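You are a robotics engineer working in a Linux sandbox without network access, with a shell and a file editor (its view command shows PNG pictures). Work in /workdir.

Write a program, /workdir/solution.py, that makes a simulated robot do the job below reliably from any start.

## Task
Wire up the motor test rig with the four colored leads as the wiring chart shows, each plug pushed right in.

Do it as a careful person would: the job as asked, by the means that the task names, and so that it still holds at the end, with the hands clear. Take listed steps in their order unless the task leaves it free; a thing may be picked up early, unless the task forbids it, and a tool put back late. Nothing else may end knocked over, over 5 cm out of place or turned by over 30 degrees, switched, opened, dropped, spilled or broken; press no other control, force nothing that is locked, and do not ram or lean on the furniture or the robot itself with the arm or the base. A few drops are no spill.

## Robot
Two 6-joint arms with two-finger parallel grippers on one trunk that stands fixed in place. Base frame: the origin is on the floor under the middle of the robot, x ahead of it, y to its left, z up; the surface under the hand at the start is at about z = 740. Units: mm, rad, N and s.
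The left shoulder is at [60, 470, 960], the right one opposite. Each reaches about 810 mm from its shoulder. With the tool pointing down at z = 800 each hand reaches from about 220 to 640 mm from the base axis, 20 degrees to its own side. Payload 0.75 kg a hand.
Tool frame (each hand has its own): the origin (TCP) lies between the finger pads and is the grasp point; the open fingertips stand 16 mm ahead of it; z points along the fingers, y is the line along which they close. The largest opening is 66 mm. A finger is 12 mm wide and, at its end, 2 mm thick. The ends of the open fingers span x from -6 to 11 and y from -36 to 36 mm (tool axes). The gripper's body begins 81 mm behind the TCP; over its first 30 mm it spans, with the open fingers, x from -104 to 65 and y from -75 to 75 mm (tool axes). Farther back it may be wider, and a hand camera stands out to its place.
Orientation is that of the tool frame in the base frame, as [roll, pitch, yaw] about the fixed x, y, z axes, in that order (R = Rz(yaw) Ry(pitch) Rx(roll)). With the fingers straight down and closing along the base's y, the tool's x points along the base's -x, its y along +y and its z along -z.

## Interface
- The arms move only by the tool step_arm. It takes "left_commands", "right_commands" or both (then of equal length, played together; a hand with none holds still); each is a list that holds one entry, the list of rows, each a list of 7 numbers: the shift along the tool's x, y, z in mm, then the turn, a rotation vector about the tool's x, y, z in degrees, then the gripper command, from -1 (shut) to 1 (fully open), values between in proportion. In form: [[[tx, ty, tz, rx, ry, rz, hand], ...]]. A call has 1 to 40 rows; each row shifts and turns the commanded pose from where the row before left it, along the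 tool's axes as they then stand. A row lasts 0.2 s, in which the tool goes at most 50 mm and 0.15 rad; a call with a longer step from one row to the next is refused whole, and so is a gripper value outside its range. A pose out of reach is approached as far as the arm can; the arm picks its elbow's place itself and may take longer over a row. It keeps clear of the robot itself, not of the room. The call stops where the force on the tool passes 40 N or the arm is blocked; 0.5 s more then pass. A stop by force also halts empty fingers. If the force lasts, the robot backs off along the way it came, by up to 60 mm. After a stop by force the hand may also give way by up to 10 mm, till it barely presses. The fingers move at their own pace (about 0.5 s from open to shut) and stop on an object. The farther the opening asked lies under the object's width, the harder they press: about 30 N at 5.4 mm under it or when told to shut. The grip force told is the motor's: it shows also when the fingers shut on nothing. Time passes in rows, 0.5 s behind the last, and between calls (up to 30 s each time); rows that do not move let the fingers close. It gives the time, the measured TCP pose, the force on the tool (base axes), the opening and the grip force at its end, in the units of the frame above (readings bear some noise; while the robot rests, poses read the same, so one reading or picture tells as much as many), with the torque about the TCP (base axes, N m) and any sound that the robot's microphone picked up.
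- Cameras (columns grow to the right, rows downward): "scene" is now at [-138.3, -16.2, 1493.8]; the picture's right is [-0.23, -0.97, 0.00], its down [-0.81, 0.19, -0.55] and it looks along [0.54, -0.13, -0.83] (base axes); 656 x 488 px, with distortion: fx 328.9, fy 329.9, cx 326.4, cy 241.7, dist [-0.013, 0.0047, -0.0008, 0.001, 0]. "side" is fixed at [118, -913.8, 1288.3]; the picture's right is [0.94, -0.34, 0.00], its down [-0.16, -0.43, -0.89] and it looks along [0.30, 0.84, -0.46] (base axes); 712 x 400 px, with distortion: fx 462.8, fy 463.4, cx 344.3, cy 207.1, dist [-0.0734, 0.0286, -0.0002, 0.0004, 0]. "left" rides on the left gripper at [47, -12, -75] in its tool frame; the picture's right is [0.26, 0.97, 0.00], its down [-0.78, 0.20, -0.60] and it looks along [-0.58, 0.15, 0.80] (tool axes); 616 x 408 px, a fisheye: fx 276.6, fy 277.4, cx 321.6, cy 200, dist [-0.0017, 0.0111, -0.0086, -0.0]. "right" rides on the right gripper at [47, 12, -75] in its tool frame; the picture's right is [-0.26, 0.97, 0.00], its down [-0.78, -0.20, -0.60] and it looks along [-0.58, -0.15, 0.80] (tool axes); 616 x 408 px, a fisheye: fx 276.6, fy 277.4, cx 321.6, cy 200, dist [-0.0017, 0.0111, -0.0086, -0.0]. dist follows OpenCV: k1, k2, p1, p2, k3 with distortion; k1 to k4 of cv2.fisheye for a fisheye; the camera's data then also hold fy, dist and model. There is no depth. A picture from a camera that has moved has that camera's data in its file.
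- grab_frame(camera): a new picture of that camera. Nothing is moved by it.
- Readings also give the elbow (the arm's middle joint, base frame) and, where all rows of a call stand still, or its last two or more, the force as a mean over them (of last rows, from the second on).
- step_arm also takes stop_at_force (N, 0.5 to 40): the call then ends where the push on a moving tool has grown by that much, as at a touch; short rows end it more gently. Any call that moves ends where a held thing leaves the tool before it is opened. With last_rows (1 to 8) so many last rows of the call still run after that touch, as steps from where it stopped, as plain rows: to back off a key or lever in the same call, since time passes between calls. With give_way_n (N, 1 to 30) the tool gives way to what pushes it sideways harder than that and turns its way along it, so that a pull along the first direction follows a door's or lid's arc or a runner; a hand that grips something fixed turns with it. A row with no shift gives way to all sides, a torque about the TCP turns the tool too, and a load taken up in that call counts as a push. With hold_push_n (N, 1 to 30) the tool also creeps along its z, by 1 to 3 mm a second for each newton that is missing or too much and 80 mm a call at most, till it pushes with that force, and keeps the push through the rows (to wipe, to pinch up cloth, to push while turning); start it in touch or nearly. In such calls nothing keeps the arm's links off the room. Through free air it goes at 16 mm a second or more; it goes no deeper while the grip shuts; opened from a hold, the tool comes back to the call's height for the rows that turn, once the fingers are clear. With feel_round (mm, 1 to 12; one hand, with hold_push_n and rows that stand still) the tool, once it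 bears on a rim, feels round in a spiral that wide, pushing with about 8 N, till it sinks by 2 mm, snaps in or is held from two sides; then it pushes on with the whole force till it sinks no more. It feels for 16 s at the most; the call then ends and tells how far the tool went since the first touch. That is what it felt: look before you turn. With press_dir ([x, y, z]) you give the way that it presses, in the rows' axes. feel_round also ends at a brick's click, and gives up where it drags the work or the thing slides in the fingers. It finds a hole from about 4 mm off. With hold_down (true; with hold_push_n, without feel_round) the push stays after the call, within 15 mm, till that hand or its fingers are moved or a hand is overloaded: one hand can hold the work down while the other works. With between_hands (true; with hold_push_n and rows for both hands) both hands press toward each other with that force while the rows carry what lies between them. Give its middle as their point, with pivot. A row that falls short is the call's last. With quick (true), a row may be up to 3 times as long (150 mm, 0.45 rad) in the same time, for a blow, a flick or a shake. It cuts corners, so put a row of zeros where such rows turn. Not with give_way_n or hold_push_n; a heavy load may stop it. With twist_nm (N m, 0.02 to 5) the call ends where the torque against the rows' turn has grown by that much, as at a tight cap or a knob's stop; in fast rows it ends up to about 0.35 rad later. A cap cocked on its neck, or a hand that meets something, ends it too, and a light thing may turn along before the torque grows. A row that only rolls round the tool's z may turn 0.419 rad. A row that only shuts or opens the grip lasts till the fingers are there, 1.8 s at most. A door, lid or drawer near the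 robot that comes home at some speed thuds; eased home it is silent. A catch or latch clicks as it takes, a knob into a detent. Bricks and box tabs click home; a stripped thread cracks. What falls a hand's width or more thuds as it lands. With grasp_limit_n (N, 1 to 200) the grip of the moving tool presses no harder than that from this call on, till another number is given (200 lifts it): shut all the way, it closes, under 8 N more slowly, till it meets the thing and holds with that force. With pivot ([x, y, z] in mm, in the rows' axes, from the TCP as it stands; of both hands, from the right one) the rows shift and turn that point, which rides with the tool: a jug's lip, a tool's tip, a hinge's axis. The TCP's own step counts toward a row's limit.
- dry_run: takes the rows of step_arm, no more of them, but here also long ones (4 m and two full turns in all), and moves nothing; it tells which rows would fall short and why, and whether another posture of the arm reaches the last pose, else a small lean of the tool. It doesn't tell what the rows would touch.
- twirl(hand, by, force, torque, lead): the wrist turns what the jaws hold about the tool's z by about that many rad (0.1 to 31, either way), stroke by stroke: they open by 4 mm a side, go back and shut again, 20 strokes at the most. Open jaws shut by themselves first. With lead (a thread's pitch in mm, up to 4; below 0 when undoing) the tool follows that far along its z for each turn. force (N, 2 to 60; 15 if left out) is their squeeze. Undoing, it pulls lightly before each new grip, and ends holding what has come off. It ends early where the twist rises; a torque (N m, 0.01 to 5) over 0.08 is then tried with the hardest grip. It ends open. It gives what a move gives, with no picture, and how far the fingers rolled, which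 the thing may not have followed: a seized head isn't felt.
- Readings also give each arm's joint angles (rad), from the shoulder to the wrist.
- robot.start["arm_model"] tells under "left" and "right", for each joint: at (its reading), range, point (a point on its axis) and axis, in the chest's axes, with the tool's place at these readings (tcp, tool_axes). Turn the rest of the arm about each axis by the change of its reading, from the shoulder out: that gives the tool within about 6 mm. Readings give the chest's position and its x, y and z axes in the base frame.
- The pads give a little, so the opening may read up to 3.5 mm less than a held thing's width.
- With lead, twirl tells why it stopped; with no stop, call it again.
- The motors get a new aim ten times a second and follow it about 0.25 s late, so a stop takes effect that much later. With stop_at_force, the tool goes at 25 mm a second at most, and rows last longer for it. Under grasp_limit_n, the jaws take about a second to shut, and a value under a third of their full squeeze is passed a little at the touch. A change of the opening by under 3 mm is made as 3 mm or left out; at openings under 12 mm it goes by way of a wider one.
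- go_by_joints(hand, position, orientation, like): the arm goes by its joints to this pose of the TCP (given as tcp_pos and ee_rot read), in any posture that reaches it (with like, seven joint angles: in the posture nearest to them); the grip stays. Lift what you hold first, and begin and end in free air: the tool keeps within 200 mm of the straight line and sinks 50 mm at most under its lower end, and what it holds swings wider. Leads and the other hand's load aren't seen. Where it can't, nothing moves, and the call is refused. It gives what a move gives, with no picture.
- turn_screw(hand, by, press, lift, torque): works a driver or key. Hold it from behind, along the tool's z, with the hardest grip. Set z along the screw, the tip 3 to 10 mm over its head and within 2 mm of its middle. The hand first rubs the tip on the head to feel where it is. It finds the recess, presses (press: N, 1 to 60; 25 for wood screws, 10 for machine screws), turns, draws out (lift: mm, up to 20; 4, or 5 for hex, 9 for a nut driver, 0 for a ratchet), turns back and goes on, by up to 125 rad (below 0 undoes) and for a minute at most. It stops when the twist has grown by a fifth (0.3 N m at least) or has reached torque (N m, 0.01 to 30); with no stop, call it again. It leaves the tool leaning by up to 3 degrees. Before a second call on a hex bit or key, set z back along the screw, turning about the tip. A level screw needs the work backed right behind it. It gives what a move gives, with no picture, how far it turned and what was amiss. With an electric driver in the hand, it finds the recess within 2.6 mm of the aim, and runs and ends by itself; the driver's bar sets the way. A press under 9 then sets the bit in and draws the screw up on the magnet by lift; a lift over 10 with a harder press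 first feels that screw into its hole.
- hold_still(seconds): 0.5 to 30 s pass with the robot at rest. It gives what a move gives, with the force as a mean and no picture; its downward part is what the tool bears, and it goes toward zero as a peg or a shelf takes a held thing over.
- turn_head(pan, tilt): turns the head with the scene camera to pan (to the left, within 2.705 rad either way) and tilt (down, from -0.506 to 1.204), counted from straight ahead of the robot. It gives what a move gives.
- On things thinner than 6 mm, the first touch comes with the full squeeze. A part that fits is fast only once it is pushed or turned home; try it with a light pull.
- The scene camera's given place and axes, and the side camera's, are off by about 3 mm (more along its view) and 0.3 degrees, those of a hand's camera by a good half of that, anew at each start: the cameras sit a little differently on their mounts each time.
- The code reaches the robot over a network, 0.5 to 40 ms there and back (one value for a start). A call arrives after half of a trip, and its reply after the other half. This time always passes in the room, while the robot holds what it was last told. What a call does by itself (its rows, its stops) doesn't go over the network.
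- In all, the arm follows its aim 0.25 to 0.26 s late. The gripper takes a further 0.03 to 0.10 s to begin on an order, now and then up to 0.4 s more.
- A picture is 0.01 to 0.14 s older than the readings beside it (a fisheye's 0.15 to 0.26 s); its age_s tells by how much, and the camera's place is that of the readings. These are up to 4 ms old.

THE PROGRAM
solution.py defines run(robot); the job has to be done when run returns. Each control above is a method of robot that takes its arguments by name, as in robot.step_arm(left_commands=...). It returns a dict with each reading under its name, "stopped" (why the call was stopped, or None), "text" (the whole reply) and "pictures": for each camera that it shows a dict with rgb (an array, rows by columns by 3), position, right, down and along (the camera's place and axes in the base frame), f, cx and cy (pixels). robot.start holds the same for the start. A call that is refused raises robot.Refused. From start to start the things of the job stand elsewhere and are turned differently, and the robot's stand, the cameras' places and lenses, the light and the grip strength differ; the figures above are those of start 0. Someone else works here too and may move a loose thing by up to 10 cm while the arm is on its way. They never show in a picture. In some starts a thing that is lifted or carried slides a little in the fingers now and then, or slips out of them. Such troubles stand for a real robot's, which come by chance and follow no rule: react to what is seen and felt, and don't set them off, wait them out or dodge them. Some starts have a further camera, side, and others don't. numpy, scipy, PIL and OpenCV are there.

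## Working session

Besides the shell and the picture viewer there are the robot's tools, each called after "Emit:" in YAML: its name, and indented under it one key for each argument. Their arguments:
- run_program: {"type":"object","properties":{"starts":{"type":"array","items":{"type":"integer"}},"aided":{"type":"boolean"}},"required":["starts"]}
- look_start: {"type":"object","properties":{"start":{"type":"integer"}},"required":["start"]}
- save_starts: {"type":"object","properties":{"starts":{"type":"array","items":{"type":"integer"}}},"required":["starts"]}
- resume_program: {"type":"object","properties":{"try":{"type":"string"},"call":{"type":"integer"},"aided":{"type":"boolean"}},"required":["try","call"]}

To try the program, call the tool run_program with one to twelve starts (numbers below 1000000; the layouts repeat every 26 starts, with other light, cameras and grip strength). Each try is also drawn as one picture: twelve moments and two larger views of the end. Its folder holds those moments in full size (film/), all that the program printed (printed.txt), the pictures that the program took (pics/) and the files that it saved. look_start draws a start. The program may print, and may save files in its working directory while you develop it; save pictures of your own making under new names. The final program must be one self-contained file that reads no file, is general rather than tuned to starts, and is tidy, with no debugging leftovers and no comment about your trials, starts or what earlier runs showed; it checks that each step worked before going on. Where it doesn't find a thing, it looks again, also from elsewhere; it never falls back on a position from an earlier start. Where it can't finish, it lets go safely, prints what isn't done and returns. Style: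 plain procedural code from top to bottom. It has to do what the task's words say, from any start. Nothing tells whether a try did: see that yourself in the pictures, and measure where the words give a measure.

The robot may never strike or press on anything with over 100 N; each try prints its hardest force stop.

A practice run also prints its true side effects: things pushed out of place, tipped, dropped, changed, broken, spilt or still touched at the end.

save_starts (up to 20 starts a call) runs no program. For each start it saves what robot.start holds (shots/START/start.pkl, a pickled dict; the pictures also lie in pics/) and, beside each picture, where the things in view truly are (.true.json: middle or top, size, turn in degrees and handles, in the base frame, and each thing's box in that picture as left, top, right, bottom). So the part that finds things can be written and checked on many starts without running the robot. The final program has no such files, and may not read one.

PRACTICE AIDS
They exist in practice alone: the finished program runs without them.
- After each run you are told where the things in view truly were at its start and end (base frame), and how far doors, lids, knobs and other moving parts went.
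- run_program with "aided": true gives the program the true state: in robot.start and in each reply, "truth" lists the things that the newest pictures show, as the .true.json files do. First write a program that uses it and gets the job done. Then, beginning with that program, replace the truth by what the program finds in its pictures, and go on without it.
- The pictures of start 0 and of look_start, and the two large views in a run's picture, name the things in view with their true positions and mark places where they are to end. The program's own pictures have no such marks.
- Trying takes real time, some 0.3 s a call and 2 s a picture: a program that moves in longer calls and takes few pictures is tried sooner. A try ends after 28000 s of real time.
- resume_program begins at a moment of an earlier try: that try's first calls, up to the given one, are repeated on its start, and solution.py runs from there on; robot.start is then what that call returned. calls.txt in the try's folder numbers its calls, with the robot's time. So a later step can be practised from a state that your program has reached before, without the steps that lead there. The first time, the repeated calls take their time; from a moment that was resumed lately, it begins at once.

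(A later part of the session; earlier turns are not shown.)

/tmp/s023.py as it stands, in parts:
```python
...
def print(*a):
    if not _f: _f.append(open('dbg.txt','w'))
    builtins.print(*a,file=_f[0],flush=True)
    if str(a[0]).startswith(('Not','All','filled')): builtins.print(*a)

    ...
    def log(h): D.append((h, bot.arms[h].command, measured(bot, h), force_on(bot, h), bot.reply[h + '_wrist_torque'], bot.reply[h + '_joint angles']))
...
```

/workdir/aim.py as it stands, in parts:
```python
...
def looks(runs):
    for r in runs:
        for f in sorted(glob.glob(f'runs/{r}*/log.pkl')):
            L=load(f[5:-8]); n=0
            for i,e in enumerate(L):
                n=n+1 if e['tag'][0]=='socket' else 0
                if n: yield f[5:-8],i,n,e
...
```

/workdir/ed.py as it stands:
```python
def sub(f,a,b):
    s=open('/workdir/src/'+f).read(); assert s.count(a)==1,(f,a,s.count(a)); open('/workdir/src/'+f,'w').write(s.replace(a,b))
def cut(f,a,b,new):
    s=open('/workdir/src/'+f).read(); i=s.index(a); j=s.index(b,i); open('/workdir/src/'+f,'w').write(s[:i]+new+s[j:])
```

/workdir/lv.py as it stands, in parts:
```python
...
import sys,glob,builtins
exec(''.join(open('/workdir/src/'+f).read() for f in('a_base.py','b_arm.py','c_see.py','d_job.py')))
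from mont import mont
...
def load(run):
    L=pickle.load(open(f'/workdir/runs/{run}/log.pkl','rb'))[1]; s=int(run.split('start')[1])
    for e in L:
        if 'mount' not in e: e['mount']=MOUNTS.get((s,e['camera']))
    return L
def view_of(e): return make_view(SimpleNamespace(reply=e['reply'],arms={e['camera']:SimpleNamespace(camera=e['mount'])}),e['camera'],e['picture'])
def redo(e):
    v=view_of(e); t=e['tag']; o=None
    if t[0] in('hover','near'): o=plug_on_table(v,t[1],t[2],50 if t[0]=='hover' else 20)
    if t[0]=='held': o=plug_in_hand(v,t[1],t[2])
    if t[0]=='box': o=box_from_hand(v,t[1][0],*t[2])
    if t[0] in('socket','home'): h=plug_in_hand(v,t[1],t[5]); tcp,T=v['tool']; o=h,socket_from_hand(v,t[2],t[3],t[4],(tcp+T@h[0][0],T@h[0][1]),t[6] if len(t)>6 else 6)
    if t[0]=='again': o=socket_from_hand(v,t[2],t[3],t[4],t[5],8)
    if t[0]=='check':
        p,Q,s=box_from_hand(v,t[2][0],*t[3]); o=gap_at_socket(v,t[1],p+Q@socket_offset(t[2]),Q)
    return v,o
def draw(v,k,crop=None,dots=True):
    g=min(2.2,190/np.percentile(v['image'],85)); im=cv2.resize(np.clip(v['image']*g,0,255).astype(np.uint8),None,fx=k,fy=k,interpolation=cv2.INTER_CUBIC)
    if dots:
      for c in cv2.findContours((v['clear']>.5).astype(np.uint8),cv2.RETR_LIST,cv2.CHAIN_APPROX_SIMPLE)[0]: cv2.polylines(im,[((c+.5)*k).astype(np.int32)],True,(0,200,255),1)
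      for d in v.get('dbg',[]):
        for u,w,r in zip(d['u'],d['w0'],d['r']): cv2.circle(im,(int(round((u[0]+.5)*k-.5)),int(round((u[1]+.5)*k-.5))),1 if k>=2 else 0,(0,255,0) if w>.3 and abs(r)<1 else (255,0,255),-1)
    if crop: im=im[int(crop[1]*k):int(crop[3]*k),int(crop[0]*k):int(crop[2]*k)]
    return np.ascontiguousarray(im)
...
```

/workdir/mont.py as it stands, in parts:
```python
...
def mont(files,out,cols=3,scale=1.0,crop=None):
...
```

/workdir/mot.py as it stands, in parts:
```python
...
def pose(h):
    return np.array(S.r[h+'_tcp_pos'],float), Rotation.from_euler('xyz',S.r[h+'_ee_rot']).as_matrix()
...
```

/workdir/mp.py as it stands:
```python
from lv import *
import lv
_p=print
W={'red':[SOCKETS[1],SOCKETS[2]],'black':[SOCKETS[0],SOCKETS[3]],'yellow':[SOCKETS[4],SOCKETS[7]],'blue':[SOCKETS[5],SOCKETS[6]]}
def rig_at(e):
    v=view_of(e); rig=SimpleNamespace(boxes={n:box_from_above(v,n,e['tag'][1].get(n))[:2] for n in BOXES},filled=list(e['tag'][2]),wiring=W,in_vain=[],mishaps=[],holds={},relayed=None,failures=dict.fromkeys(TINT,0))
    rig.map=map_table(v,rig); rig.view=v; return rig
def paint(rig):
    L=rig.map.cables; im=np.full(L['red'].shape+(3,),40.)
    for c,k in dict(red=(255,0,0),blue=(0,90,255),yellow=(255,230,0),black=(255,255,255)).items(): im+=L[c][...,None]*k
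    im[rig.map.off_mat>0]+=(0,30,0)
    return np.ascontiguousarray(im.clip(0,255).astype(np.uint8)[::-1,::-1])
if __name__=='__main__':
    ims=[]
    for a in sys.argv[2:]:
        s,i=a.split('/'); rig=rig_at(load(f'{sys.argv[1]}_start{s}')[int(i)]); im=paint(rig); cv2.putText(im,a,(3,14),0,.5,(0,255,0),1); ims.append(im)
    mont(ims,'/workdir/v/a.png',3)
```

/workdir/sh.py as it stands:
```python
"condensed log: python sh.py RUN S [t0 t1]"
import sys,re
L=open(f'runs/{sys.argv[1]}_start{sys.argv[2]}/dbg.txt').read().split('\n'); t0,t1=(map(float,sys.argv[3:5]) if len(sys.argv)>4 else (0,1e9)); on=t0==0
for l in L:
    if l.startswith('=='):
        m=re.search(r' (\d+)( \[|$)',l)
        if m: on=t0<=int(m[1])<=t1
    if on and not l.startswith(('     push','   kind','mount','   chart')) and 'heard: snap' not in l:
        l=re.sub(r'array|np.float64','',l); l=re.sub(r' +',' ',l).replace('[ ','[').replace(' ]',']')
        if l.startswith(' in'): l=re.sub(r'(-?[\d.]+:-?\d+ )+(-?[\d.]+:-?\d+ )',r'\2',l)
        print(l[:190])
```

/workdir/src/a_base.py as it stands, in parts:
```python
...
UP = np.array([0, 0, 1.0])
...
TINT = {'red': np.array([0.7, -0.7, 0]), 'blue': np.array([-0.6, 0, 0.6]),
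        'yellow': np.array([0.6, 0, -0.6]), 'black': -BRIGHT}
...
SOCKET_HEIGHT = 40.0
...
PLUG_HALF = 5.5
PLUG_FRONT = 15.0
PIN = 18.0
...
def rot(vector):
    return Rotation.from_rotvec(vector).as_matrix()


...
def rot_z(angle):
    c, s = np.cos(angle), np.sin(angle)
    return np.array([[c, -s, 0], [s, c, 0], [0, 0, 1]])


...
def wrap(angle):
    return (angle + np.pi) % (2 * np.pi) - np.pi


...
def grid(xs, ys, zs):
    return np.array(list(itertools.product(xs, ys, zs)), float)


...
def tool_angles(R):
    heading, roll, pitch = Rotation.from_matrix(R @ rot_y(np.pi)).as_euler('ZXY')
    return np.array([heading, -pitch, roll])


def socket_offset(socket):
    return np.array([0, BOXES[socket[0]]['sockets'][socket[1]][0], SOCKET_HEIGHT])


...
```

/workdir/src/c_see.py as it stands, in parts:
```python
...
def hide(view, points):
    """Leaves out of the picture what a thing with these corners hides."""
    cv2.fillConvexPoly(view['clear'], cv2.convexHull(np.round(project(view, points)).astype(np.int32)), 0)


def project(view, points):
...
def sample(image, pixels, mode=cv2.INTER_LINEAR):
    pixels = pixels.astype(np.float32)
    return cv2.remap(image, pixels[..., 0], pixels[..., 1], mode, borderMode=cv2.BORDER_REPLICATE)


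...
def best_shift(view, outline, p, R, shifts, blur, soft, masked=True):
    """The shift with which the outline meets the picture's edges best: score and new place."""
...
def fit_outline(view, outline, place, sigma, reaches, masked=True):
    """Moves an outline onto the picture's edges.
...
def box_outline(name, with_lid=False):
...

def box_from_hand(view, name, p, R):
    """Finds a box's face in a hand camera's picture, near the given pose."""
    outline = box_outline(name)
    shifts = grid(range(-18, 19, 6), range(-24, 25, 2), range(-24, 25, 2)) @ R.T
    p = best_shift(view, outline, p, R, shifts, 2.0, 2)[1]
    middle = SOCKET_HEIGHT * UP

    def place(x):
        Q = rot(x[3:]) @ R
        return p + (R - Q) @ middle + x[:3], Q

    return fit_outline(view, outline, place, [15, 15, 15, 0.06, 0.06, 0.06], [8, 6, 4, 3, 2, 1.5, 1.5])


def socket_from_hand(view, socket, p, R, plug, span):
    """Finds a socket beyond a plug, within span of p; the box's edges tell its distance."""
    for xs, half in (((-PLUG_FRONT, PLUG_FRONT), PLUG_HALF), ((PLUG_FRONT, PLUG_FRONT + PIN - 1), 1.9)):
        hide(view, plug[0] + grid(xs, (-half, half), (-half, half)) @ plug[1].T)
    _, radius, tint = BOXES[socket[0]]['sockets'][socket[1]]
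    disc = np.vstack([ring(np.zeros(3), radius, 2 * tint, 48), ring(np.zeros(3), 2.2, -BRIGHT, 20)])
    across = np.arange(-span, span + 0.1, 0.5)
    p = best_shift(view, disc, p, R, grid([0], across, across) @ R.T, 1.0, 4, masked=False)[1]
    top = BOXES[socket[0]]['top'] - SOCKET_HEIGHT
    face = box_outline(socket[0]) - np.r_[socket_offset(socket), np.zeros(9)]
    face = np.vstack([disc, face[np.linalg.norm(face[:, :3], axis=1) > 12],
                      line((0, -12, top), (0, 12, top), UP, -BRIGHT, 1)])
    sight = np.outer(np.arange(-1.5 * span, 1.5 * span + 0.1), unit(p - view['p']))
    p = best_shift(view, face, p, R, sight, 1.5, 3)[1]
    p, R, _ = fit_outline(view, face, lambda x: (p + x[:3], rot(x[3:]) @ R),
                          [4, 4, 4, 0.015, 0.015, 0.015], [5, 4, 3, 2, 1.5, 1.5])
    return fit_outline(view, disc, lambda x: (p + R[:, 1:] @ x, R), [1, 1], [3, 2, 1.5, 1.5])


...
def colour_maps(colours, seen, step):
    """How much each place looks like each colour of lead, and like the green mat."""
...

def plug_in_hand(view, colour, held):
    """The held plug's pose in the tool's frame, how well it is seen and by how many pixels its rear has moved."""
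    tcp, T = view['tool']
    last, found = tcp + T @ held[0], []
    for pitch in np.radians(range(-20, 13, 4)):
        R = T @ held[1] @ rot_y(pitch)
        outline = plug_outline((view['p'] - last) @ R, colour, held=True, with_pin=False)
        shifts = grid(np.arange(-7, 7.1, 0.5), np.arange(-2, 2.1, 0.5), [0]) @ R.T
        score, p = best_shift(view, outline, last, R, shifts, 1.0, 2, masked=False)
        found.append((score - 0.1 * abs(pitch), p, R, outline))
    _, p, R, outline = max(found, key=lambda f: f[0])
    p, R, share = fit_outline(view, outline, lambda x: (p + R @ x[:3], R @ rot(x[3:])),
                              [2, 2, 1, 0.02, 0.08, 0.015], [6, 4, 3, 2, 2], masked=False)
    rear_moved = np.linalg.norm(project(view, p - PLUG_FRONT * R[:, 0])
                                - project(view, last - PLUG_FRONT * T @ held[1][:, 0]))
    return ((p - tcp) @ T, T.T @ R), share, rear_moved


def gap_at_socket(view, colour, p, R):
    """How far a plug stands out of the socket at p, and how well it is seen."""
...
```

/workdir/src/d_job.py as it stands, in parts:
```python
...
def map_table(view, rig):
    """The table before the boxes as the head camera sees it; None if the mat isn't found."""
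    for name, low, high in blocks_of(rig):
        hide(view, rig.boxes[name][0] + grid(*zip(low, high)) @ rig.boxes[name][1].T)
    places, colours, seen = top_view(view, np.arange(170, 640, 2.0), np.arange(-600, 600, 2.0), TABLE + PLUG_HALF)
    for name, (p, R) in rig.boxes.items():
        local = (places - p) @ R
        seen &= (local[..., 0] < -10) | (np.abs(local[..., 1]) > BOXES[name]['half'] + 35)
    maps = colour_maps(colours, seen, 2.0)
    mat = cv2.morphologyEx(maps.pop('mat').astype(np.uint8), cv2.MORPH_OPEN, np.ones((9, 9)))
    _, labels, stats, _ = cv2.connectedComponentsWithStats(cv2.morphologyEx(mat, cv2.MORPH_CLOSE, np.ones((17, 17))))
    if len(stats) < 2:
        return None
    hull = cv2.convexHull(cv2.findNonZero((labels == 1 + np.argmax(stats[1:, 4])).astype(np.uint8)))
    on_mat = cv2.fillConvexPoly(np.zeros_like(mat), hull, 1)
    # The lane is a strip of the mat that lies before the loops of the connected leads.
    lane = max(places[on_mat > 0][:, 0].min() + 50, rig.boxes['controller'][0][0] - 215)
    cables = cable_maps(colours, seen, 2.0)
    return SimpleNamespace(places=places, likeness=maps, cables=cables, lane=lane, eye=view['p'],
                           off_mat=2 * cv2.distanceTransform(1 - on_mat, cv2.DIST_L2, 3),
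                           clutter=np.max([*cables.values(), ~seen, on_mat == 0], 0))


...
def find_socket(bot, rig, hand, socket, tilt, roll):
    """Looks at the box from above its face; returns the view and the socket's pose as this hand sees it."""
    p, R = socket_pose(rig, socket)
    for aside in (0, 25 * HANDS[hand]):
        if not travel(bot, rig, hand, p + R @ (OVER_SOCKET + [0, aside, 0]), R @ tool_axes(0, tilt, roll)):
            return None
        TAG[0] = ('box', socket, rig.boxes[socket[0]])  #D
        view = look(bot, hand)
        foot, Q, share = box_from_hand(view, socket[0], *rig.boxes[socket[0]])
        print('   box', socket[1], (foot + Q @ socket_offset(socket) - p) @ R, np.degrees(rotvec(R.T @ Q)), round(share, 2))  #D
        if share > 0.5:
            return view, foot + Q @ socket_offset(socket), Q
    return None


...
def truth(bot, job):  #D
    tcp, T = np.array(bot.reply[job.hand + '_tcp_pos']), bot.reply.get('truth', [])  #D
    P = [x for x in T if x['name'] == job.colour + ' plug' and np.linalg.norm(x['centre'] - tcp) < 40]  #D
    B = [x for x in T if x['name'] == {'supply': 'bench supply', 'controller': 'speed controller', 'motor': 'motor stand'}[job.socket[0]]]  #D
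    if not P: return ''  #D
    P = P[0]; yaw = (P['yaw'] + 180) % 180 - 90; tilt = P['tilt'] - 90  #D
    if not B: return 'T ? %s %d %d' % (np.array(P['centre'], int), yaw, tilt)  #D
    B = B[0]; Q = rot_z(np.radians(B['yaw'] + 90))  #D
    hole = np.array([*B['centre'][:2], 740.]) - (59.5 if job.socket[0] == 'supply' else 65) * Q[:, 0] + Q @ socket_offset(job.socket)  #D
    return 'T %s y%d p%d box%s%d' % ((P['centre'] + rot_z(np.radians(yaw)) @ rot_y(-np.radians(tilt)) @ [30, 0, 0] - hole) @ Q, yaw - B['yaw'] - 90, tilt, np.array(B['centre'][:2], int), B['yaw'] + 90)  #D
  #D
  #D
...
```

View /workdir/v/a.png

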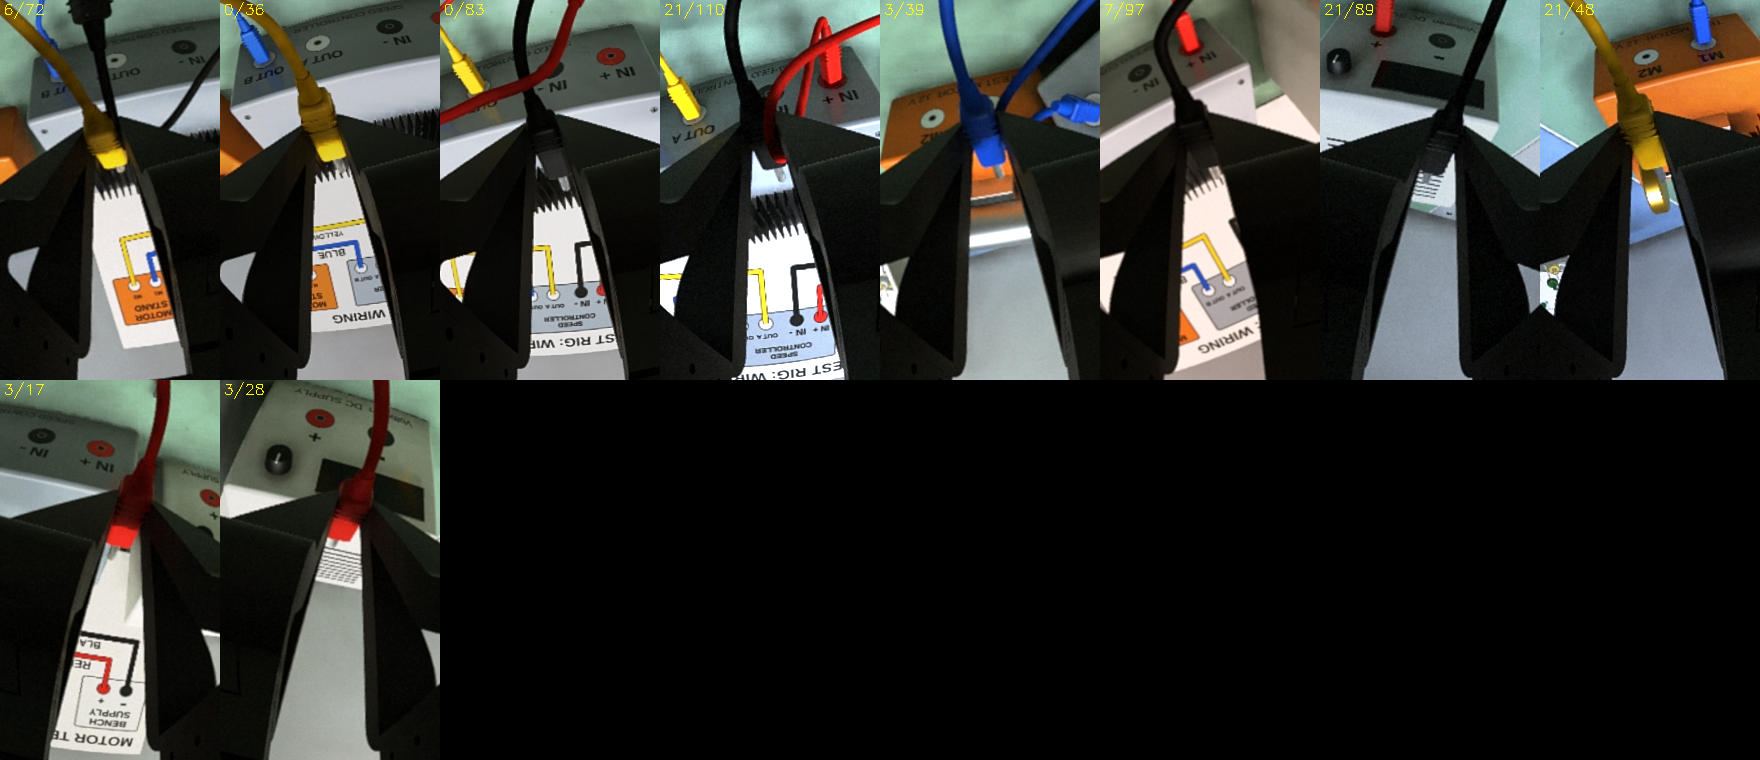

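```bash
cd /workdir; python - <<'E'
from ed import *
sub('c_see.py',"def plug_in_hand(view, colour, held):",'''def hide_plug(view, p, R, margin=0.0):
    for xs, half in (((-PLUG_FRONT - margin, PLUG_FRONT + margin), PLUG_HALF), ((PLUG_FRONT, PLUG_FRONT + PIN - 1), 1.9)):
        hide(view, p + grid(xs, *[(-half - margin, half + margin)] * 2) @ R.T)


def cable_in_the_way(looks, colours, tilt):
    """The length of cable that views of a plug, each with the plug as seen in it, show between the fingers' places."""
    along, aside, height = grid(range(-14, 11), np.arange(-14, 14, 0.5), range(-2, 40, 3)).T
    space = np.stack([along - np.tan(tilt) * height + 0.3 * height * np.minimum(along, 0) / 14, aside, height], 1)
    cable = 1
    for view, plug in looks:
        R = rot_z(plug.heading)
        maps = colour_maps(view['image'], cv2.erode(view['clear'], np.ones((7, 7))) > 0, 0.5)
        hide_plug(view, plug.p, R, 1.5)
        hide(view, plug.p + grid((-34, -15), (-5.5, 5.5), (-5.5, 5.5)) @ R.T)
        foreign = np.max([maps[colour] for colour in colours], 0) * view['clear']
        view['foreign'] = foreign  #D
        cable = np.minimum(cable, sample(foreign, project(view, plug.p + space @ R.T).reshape(-1, 14, 2)))
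    return cable.sum(0).max() / 8


def plug_in_hand(view, colour, held):''')
cut('c_see.py',"    for xs, half in (((-PLUG_FRONT, PLUG_FRONT), PLUG_HALF), ((PLUG_FRONT, PLUG_FRONT + PIN - 1), 1.9)):\n        hide(view, plug[0]","    _, radius, tint","    hide_plug(view, *plug)\n")
E
cat > gate.py <<'E'
from mp import *
import lv
R=[]
for f in sorted(glob.glob(f'runs/{sys.argv[1]}_*/log.pkl')):
    s=int(f.split('start')[1][:-8]); L=load(f[5:-8])
    for i,e in enumerate(L[:-1]):
        if e['tag'][0]=='near' and L[i+1]['tag'][0]=='near':
            import io,contextlib
            with contextlib.redirect_stdout(io.StringIO()): looks=[redo(L[k]) for k in (i,i+1)]
            if not all(l[1] for l in looks): continue
            h,t,_=tool_angles(looks[1][0]['tool'][1]); back=abs(wrap(h-looks[1][1].heading))>1.5
            c=cable_in_the_way(looks,[k for k in TINT if not(back and k==e['tag'][1])],-t if back else t)
            v=looks[1][0]; x=305 if e['camera']=='left' else 325
            v['image'][v['foreign']>.5]*=1
            im=draw(v,1,(x-60,50,x+60,260),False); cv2.putText(im,f"{s}/{i} {c:.0f}",(3,14),0,.5,(255,255,0),1); R.append((c,im))
R.sort(key=lambda r:-r[0]); print(np.round([r[0] for r in R]).astype(int))
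mont([r[1] for r in R[:32]],'/workdir/v/a.png',16)
E
time python gate.py 035
```

```text
[45 45 34 19 19 18 16 16 15 13 11 11 11  9  9  8  8  8  7  6  6  6  5  5  4  4  3  3  3  2  2  2  2  2  2  2  2  2  2  1  1  1  1  1  1  1  1  1  1  1  1  1  1  1  1  1  1  1  1  1  1  0  0  0  0  0
  0  0  0  0  0  0  0  0  0  0  0  0  0  0  0  0  0  0  0  0  0  0  0  0  0  0  0  0  0  0  0  0  0  0  0  0  0  0  0  0  0  0  0  0  0  0  0  0  0  0  0  0  0  0  0  0  0  0  0  0  0  0  0  0  0  0
  0  0  0  0  0  0]
real	1m20.470s
user	1m19.153s
sys	0m1.072s
```

View /workdir/v/a.png

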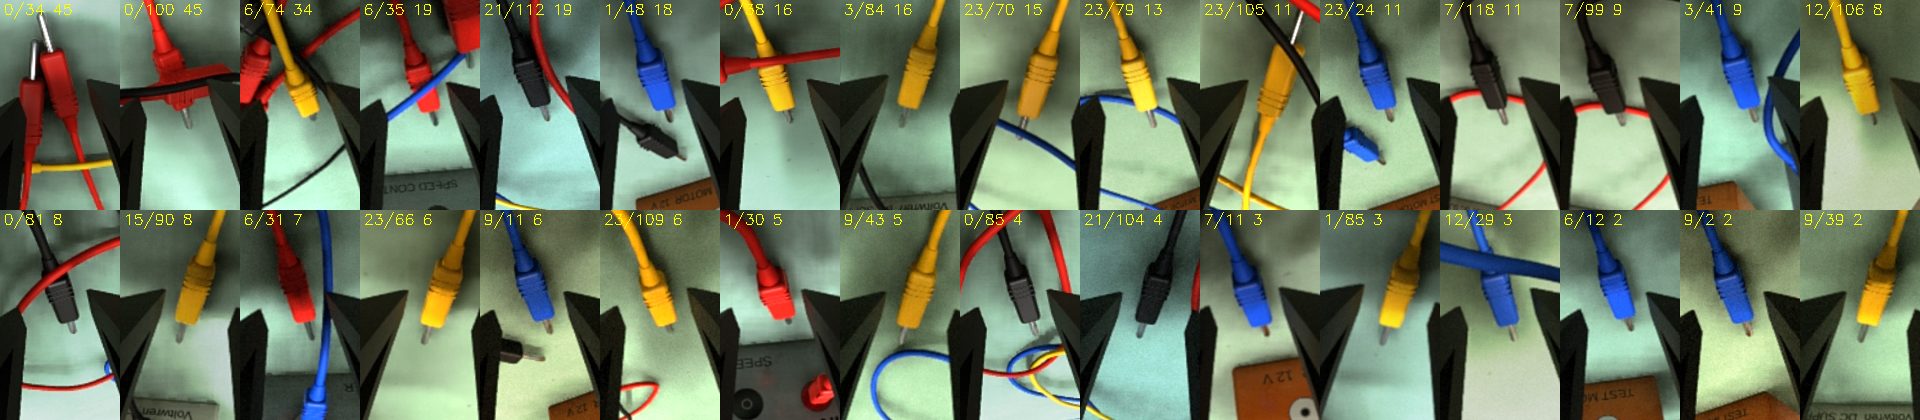

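```bash
cd /workdir; python - <<'E'
from ed import *
cut('c_see.py',"def cable_in_the_way","def plug_in_hand",'''def cable_in_the_way(looks, colours, tilt):
    """How much cable two views of a plug, each with the plug as seen in it, show where the fingers will close."""
    along, aside, height = grid(range(-16, 5), np.arange(-16, 16, 0.5), range(-2, 40, 3)).T
    space = np.stack([along * (1 + height / 60) - np.tan(tilt) * height, aside, height], 1)
    cable = True
    for view, plug in looks:
        R = rot_z(plug.heading)
        maps = colour_maps(view['image'], cv2.erode(view['clear'], np.ones((7, 7))) > 0, 0.5)
        maps['black'] *= view['image'].max(-1) < 0.35 * np.median(view['image'][..., 1][maps['mat'] > 0])
        hide_plug(view, plug.p, R, 1.2)
        hide(view, plug.p + grid((-34, -15), (-5.5, 5.5), (-5.5, 5.5)) @ R.T)
        foreign = (np.max([maps[colour] for colour in colours], 0) * view['clear'] > 0.8).astype(np.uint8)
        foreign = cv2.morphologyEx(foreign, cv2.MORPH_OPEN, np.ones((4, 4)))
        view['foreign'] = foreign  #D
        pixels = project(view, plug.p + space @ R.T)
        cable &= sample(foreign, pixels.reshape(-1, 14, 2)).ravel() > 0
    return len(np.unique(pixels[cable] // 3, axis=0))


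''')
E
sed -i "s/v\['image'\]\[v\['foreign'\]>.5\]\*=1/v['image'][::3,::3][v['foreign'][::3,::3]>.5]=(255,0,255)/" gate.py; python gate.py 035
```

```text
[182 164 144  73  58  40  39  37  34  34  25  24  23  23  17  17  17   9   9   4   2   1   0   0   0   0   0   0   0   0   0   0   0   0   0   0   0   0   0   0   0   0   0   0   0   0   0   0   0
   0   0   0   0   0   0   0   0   0   0   0   0   0   0   0   0   0   0   0   0   0   0   0   0   0   0   0   0   0   0   0   0   0   0   0   0   0   0   0   0   0   0   0   0   0   0   0   0   0
   0   0   0   0   0   0   0   0   0   0   0   0   0   0   0   0   0   0   0   0   0   0   0   0   0   0   0   0   0   0   0   0   0   0   0   0   0   0   0   0]
```

View /workdir/v/a.png

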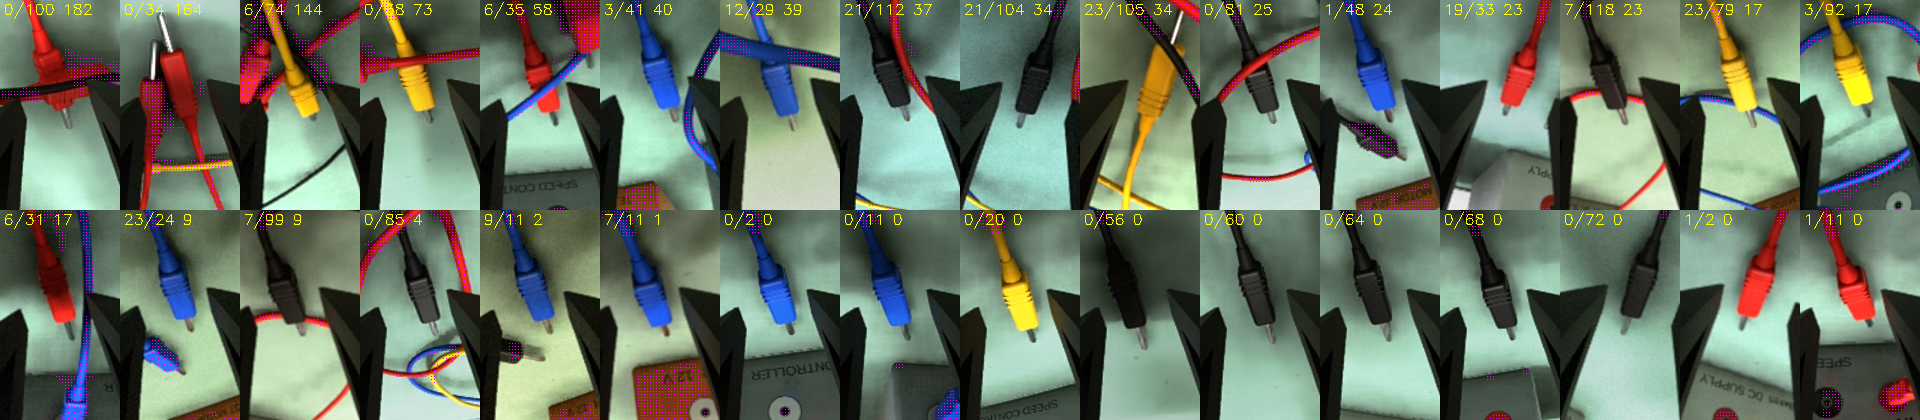

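```bash
cd /workdir; sed -i 's/max(-1) < 0.35 \* np.median/max(-1) < 0.23 * np.median/' src/c_see.py; sed -i 's/R\[:32\]/R[:16]/' gate.py; python gate.py 035 | head -1; cp v/a.png v/b.png; cat > bx.py <<'E'
from mp import *
R=[]
for f in sorted(glob.glob(f'runs/{sys.argv[1]}_*/log.pkl')):
    s=int(f.split('start')[1][:-8]); L=load(f[5:-8]); filled=[]
    for i,e in enumerate(L):
        t=e['tag']
        if t[0]=='survey': filled=list(t[2])
        if t[0] in('box','check'):
            sock=t[1] if t[0]=='box' else t[2]
            if s==19 and i>85: continue
            v=view_of(e); fl=filled+([sock] if t[0]=='check' else [])
            p,Q,sh=box_from_hand(v,sock[0],*t[-1],fl) if 'filled' in box_from_hand.__code__.co_varnames else box_from_hand(v,sock[0],*t[-1])
            d=(p+Q@socket_offset(sock)-t[-1][0]-t[-1][1]@socket_offset(sock))@Q
            im=draw(v,1,(110,0,510,200)); cv2.putText(im,f"{s}/{i} {t[0]} {sock[1]} {sh:.2f} {d.round()}",(3,14),0,.5,(255,255,0),1); R.append((sh,im))
R.sort(key=lambda r:r[0]); print(len(R),np.round([100*r[0] for r in R[:60]]).astype(int))
mont([r[1] for r in R[:16]],'/workdir/v/a.png',4)
E
python bx.py 035
```

```text
[150 131 103  73  55  40  39  37  34  32  25  23  23  17  17  14   9   9   4   2   1   0   0   0   0   0   0   0   0   0   0   0   0   0   0   0   0   0   0   0   0   0   0   0   0   0   0   0   0
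309 [23 26 26 27 27 29 29 30 30 30 31 32 32 33 33 38 40 42 43 43 43 44 44 46 46 46 49 49 50 51 51 51 53 54 56 57 58 59 59 62 63 63 63 63 64 64 65 65 65 65 65 65 66 66 67 67 67 67 67 68]
```

View /workdir/v/a.png

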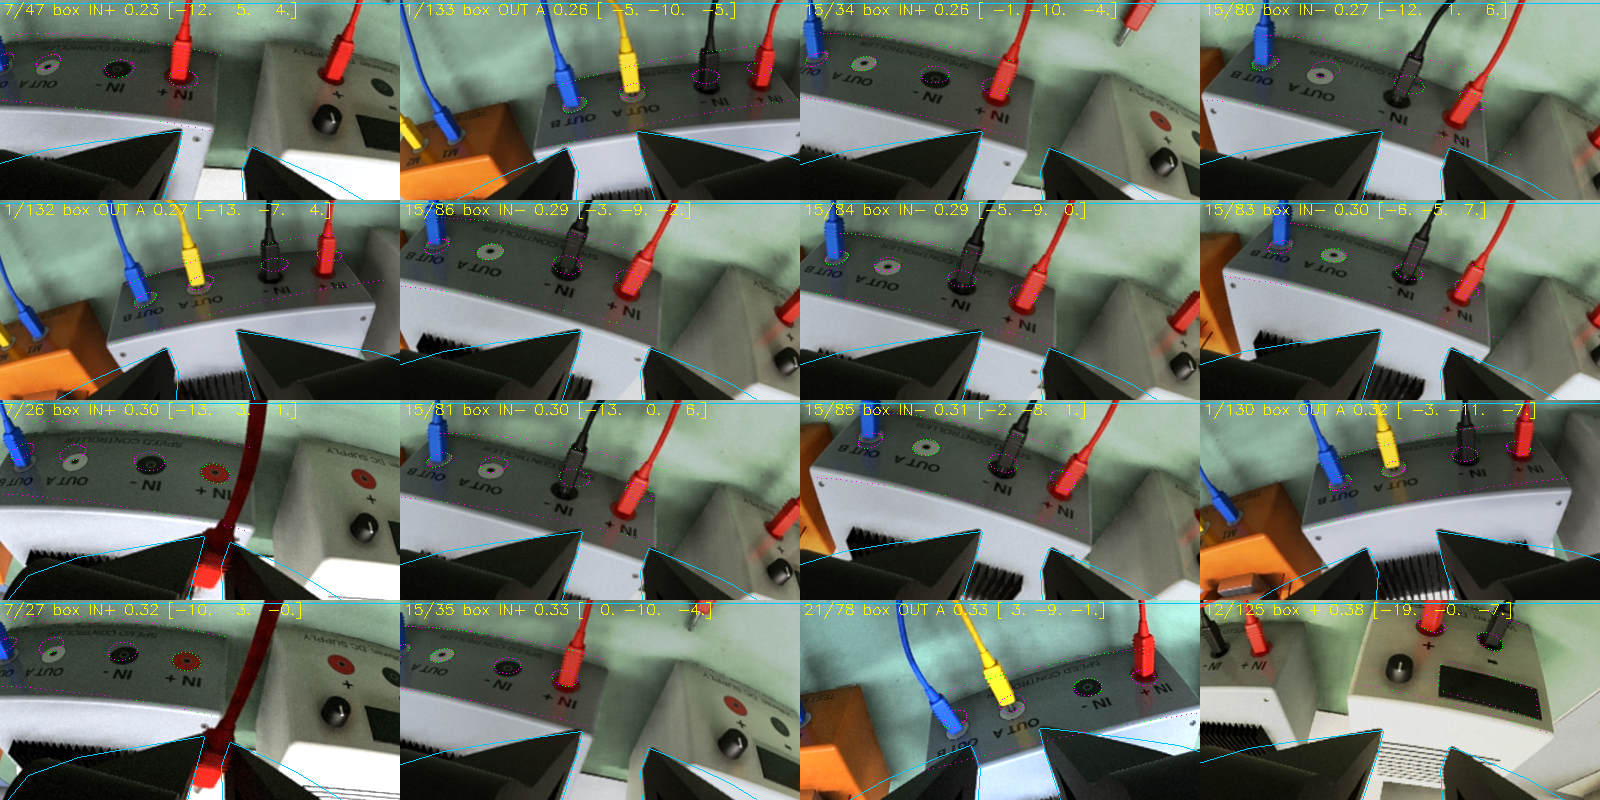

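```bash
cd /workdir; python - <<'E'
from ed import *
cut('c_see.py',"def box_from_hand","def socket_from_hand",'''def box_from_hand(view, name, p, R, filled):
    """Finds a box's face in a hand camera's picture, near the given pose."""
    outline, middle = box_outline(name), SOCKET_HEIGHT * UP
    for socket in filled:
        if socket[0] == name:   # its plug hides the lower part of the disc
            outline = outline[np.linalg.norm(outline[:, :3] - socket_offset(socket) + 9 * UP, axis=1) > 11]
    shifts = grid(range(-24, 25, 6), range(-24, 25, 3), range(-24, 25, 3)) @ R.T

    def place(start, x):
        Q = rot(x[3:]) @ start[1]
        return start[0] + (start[1] - Q) @ middle + x[:3], Q

    turned = [place((p, R), np.r_[0, 0, 0, R @ turn]) for turn in grid((-0.07, 0, 0.07), [0], (-0.07, 0, 0.07))]
    starts = [(*best_shift(view, outline[::2], *pose, shifts, 2.0, 2), pose[1]) for pose in turned]
    fits = [fit_outline(view, outline, lambda x: place(start[1:], x), [15, 15, 15, 0.06, 0.06, 0.06],
                        [8, 6, 4, 3, 2, 1.5, 1.5]) for start in sorted(starts, key=lambda start: -start[0])[:4]]
    view['dbg'] = [view['dbg'][np.argmax([fit[2] for fit in fits]) - 4]]  #D
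    return max(fits, key=lambda fit: fit[2])


''')
sub('d_job.py',"box_from_hand(view, socket[0], *rig.boxes[socket[0]])","box_from_hand(view, socket[0], *rig.boxes[socket[0]], rig.filled)")
E
sed -i "s/box_from_hand(v,t\[1\]\[0\],\*t\[2\])/box_from_hand(v,t[1][0],*t[2],[])/; s/box_from_hand(v,t\[2\]\[0\],\*t\[3\])/box_from_hand(v,t[2][0],*t[3],[t[2]])/" lv.py; time python bx.py 035
```

```text
309 [60 68 68 69 69 70 71 72 72 73 74 74 74 74 75 75 75 75 75 76 76 76 77 77 77 77 77 78 78 78 78 78 78 78 78 79 79 79 79 80 80 80 80 80 80 81 81 81 81 81 81 81 82 82 82 82 82 82 82 82]
real	1m49.085s
user	1m49.678s
sys	0m9.609s
```

View /workdir/v/a.png

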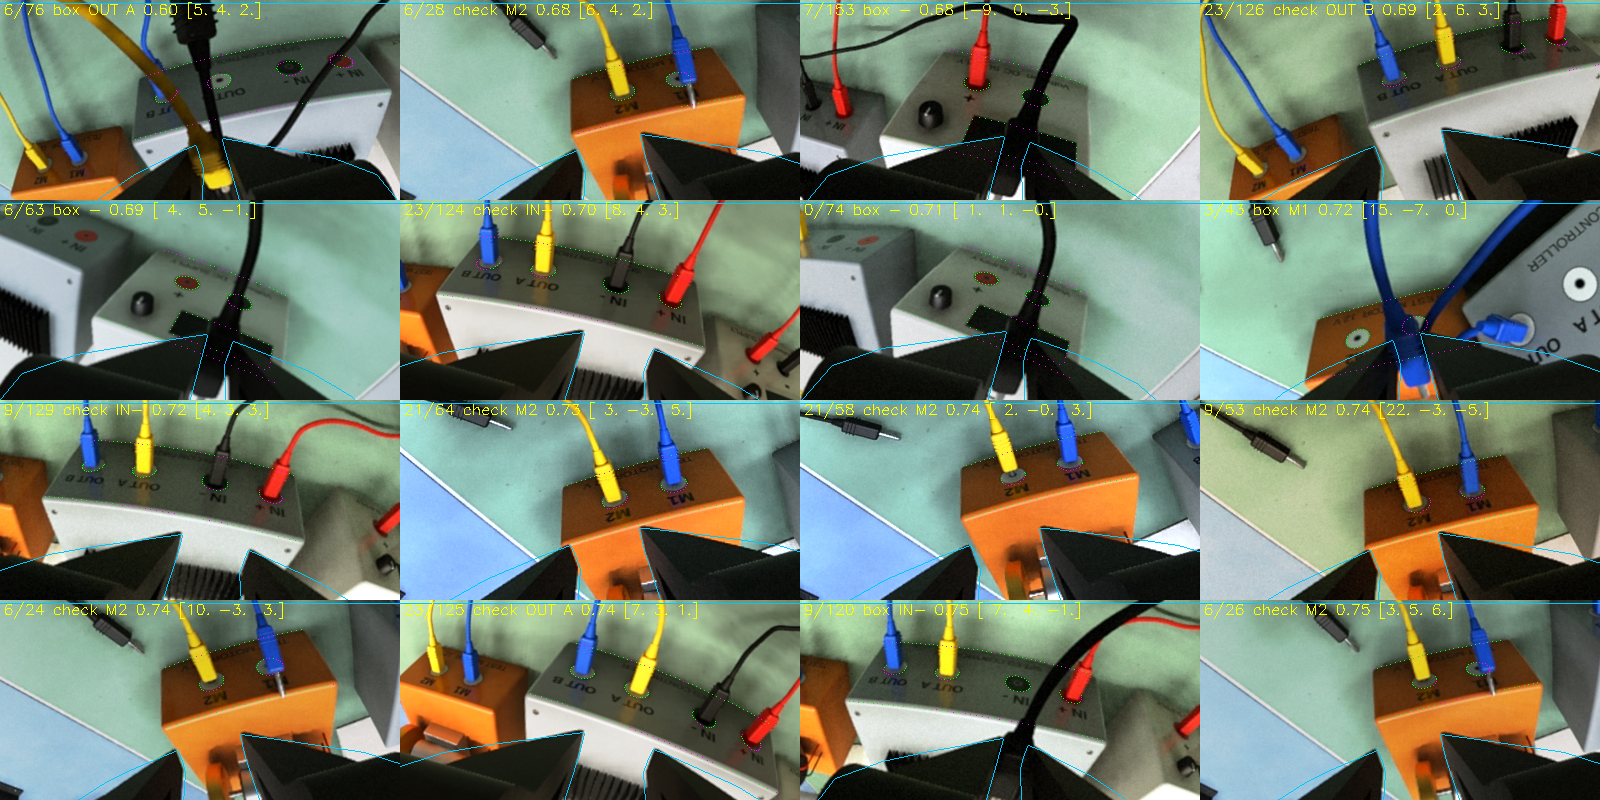

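```bash
cd /workdir; python sh.py 035 6 100 260 | cut -c1-200; cat > gp.py <<'E'
from mp import *
NAME={'supply': 'bench supply', 'controller': 'speed controller', 'motor': 'motor stand'}
def true_gap(T,colour,sock):
    B=[x for x in T if x['name']==NAME[sock[0]]]
    if not B: return None
    B=B[0]; Q=rot_z(np.radians(B['yaw']+90)); hole=np.array([*B['centre'][:2],740.])-(59.5 if sock[0]=='supply' else 65)*Q[:,0]+Q@socket_offset(sock)
    P=[(x['centre']-hole)@Q for x in T if x['name']==colour+' plug']
    if P:
        d=min(P,key=np.linalg.norm); return np.r_[-d[0]-11,d[1:]]
R=[]
for f in sorted(glob.glob(f'runs/{sys.argv[1]}_*/log.pkl')):
    s=int(f.split('start')[1][:-8]); L=load(f[5:-8]); filled=[]
    for i,e in enumerate(L):
        t=e['tag']
        if t[0]=='survey': filled=list(t[2])
        if t[0]=='check':
            sock=t[2]
            if s==19 and i>85: continue
            v=view_of(e); p,Q,sh=box_from_hand(v,sock[0],*t[-1],filled+[sock]); v['dbg']=[]; h=p+Q@socket_offset(sock)
            g,sh=gap_at_socket(v,t[1],h,Q)[:2]; tg=true_gap(e['reply'].get('truth',[]),t[1],sock)
            u=project(v,h).astype(int); u=np.clip(u,(40,75),(570,380))
            im=draw(v,3,(u[0]-40,u[1]-75,u[0]+40,u[1]+20)); cv2.putText(im,f"{s}/{i} {g:.1f} {sh:.2f} {tg.round().astype(int) if tg is not None else ''}",(3,14),0,.45,(255,255,0),1); R.append((g,sh,np.nan if tg is None else tg[0],t[1],im))
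for c in TINT: print(c,' '.join('%.0f:%.1f/%.0f'%(r[2],r[0],100*r[1]) for r in sorted(R,key=lambda r:r[0]) if r[3]==c))
R.sort(key=lambda r:-(abs(np.nan_to_num(r[0]-r[2]))+10*max(0,.6-r[1])))
mont([r[-1] for r in R[:16]],'/workdir/v/a.png',8)
E
python gp.py 035
```

```text
== blue 142 [(([448., -184.]), -10, 1.14)]
 plan right [448. -184. 745.5] -10 tilt 0.45 False M1 0 0.5
 table blue ['[451.5 -176.6 747.9] -10 m2.31 s1.00', '[448.6 -175.9 749.8] 170 m1.56 s0.55']
 table blue ['[451. -175.4 746.1] -10 m2.35 s1.00', '[450.7 -175.2 746.8] 171 m1.49 s0.44']
 table blue ['[450.2 -174.8 745.8] -10 m2.30 s0.96']
 down [-0.3 -0.1 -0.1] -2.0 [-3.7 0.5 10.2] 2.3
 grip 9.9 26.8 [0.2 0.3 1.1] [-0.1 0.6 2.1] [-3.6 -3.5 2.3]
 box M1 [2.2 6.7 6.] [-0.9 -1.1 -0.8] 0.71
RESULT not in False
== yellow 172 [(([420., 140.]), 0, 1.15), (([420., 50.]), 0, 1.14)]
 plan right [420. 50. 745.5] 0 tilt 0.55 False M2 0 3.2
 table yellow ['[421.7 56.4 752.4] -0 m2.30 s1.00', '[430.6 56.6 750.1] -178 m1.50 s0.50']
 table yellow ['[420.1 57. 750.8] -0 m2.37 s1.00', '[417.2 57. 753.1] 178 m1.50 s0.43']
 table yellow ['[420.6 57.8 749.1] -0 m2.30 s0.96', '[418.4 58.6 751.8] -179 m1.44 s0.40']
 down [-0.5 -0.3 -1.8] -4.5 [-4.1 -9.6 3.8] 0.6
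 grip 9.9 26.8 [0. -0.8 -1.1] [1.2 -0.6 -0.1] [1.3 5.8 6.]
 box M2 [4. 7.9 5.] [-0.8 -0.7 -0.9] 0.84
 socket moved [20.8 0.8 -5.3] 0.46 tip [-30.7 -0.5 29.7] 0.89 5.6 at [-72.8 9.1 2.1]
 socket moved [0.9 1.3 -2.6] 1.0 tip [-30.8 -0.5 29.7] 0.79 0.5 at [-70.6 11.3 2.6]
 socket moved [-3.6 0.4 -0.4] 0.86 tip [-30.8 -0.5 29.7] 0.97 1.1 at [-18. 5.8 0.5]
 socket moved [0. -0. -0.1] 0.99 tip [-30.8 -0.5 29.7] 0.96 0.7 at [-6.6 0.5 0.9]
 in [0. 0.3] [-3.3 -1.8 1.4] 4.8:-12 [4.8 0. 0.1] T [5.7 0.6 0.] y0 p0 box[591 -274]-21
 box M2 [7.7 -2.2 5.8] [-1.1 -1.1 3.1] 0.71
 check M2 gap 5.4 1.0
RESULT doubt M2
 box motor [527.4 -266.3 740.] -17 0.89
red 1:-2.5/47 0:-1.8/72 0:-0.6/100 2:-0.2/100 1:-0.1/100 1:-0.1/100 0:-0.0/100 2:0.0/96 1:0.1/100 1:0.1/100 1:0.3/100 1:0.3/100 2:0.4/52 1:0.5/100 2:0.5/100 -0:0.5/100 2:0.5/100 2:0.9/89 2:0.9/100 2:1.2/100 2:1.4/100 2:1.5/100 1:1.5/100 2:1.5/98 2:1.6/100 3:1.7/100 5:4.7/100 5:4.8/98 5:4.8/100 5:4.9/100 5:4.9/100 5:4.9/100 5:5.0/98 5:5.0/98 5:5.0/100 5:5.1/100
blue 1:-0.6/98 2:-0.6/100 1:-0.4/100 1:-0.4/100 1:0.0/98 2:0.0/93 1:0.0/98 1:0.1/100 1:0.2/98 1:0.3/100 1:0.4/69 2:0.4/100 1:0.5/100 2:0.5/100 1:0.5/75 2:0.7/100 2:0.7/100 1:0.8/85 2:0.8/93 2:0.8/100 2:1.0/76 1:1.1/100 2:1.3/100 2:1.3/98 1:1.3/98 3:1.3/76 2:1.3/80 3:1.6/100 1:1.8/69 1:2.0/69 1:2.1/89 5:4.3/73 5:5.0/73 8:5.9/85 8:5.9/69 8:6.4/100 8:6.8/100 7:7.3/87 7:7.8/96
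yellow 1:-0.6/100 2:-0.5/95 1:-0.5/100 1:-0.4/93 1:-0.2/95 2:-0.1/55 1:0.0/96 2:0.0/89 1:0.2/100 2:0.3/100 1:0.3/100 1:0.4/100 1:0.4/100 2:0.7/100 2:0.7/100 1:0.8/100 2:1.0/100 1:1.0/100 2:1.2/100 1:1.6/96 1:1.6/100 1:2.0/80 2:2.1/100 3:2.4/100 2:2.4/100 5:4.2/100 5:4.3/100 5:4.4/100 6:4.4/100 5:4.5/100 5:4.5/100 5:4.5/100 6:4.7/100 6:4.8/100 6:4.8/100 6:5.0/100 6:5.1/100 5:5.1/100 6:5.2/100 6:5.2/100 6:5.4/100 5:5.7/100 7:5.8/100 7:6.0/100 5:6.4/100 8:6.9/64 7:7.3/100 8:8.9/82 7:9.1/100 9:9.3/100 10:9.6/100 14:17.2/36 14:17.2/53 14:17.3/35 14:17.4/38 14:18.0/53 14:18.0/35 14:18.2/35 14:18.3/35 14:18.5/53 14:19.1/82
black 0:-2.7/44 2:-2.1/46 0:-2.1/47 2:-2.1/43 3:-2.0/40 2:-1.9/55 1:-1.8/47 2:-1.6/50 1:-1.6/44 1:-1.5/54 1:-1.2/60 1:-0.9/58 1:-0.7/60 2:-0.5/64 2:-0.4/46 2:-0.4/64 1:-0.3/58 1:-0.1/62 1:-0.1/63 1:0.4/71 2:0.4/67 1:0.4/71 1:0.9/73 2:1.3/78 2:3.5/60 2:4.1/65 6:4.1/85 7:4.4/83 5:4.4/52 5:4.7/53 6:4.9/78 6:4.9/55 6:5.0/78 8:5.0/73 2:5.0/65 2:5.0/58 6:5.0/56 6:5.1/81 6:5.1/81 5:5.1/80 6:5.1/93 6:5.1/82 2:5.4/63 6:5.4/84 6:5.6/55 2:5.9/55 7:6.0/86 7:6.4/87 7:6.5/89 6:6.6/80 8:7.5/88 9:7.9/88 5:9.2/59
```

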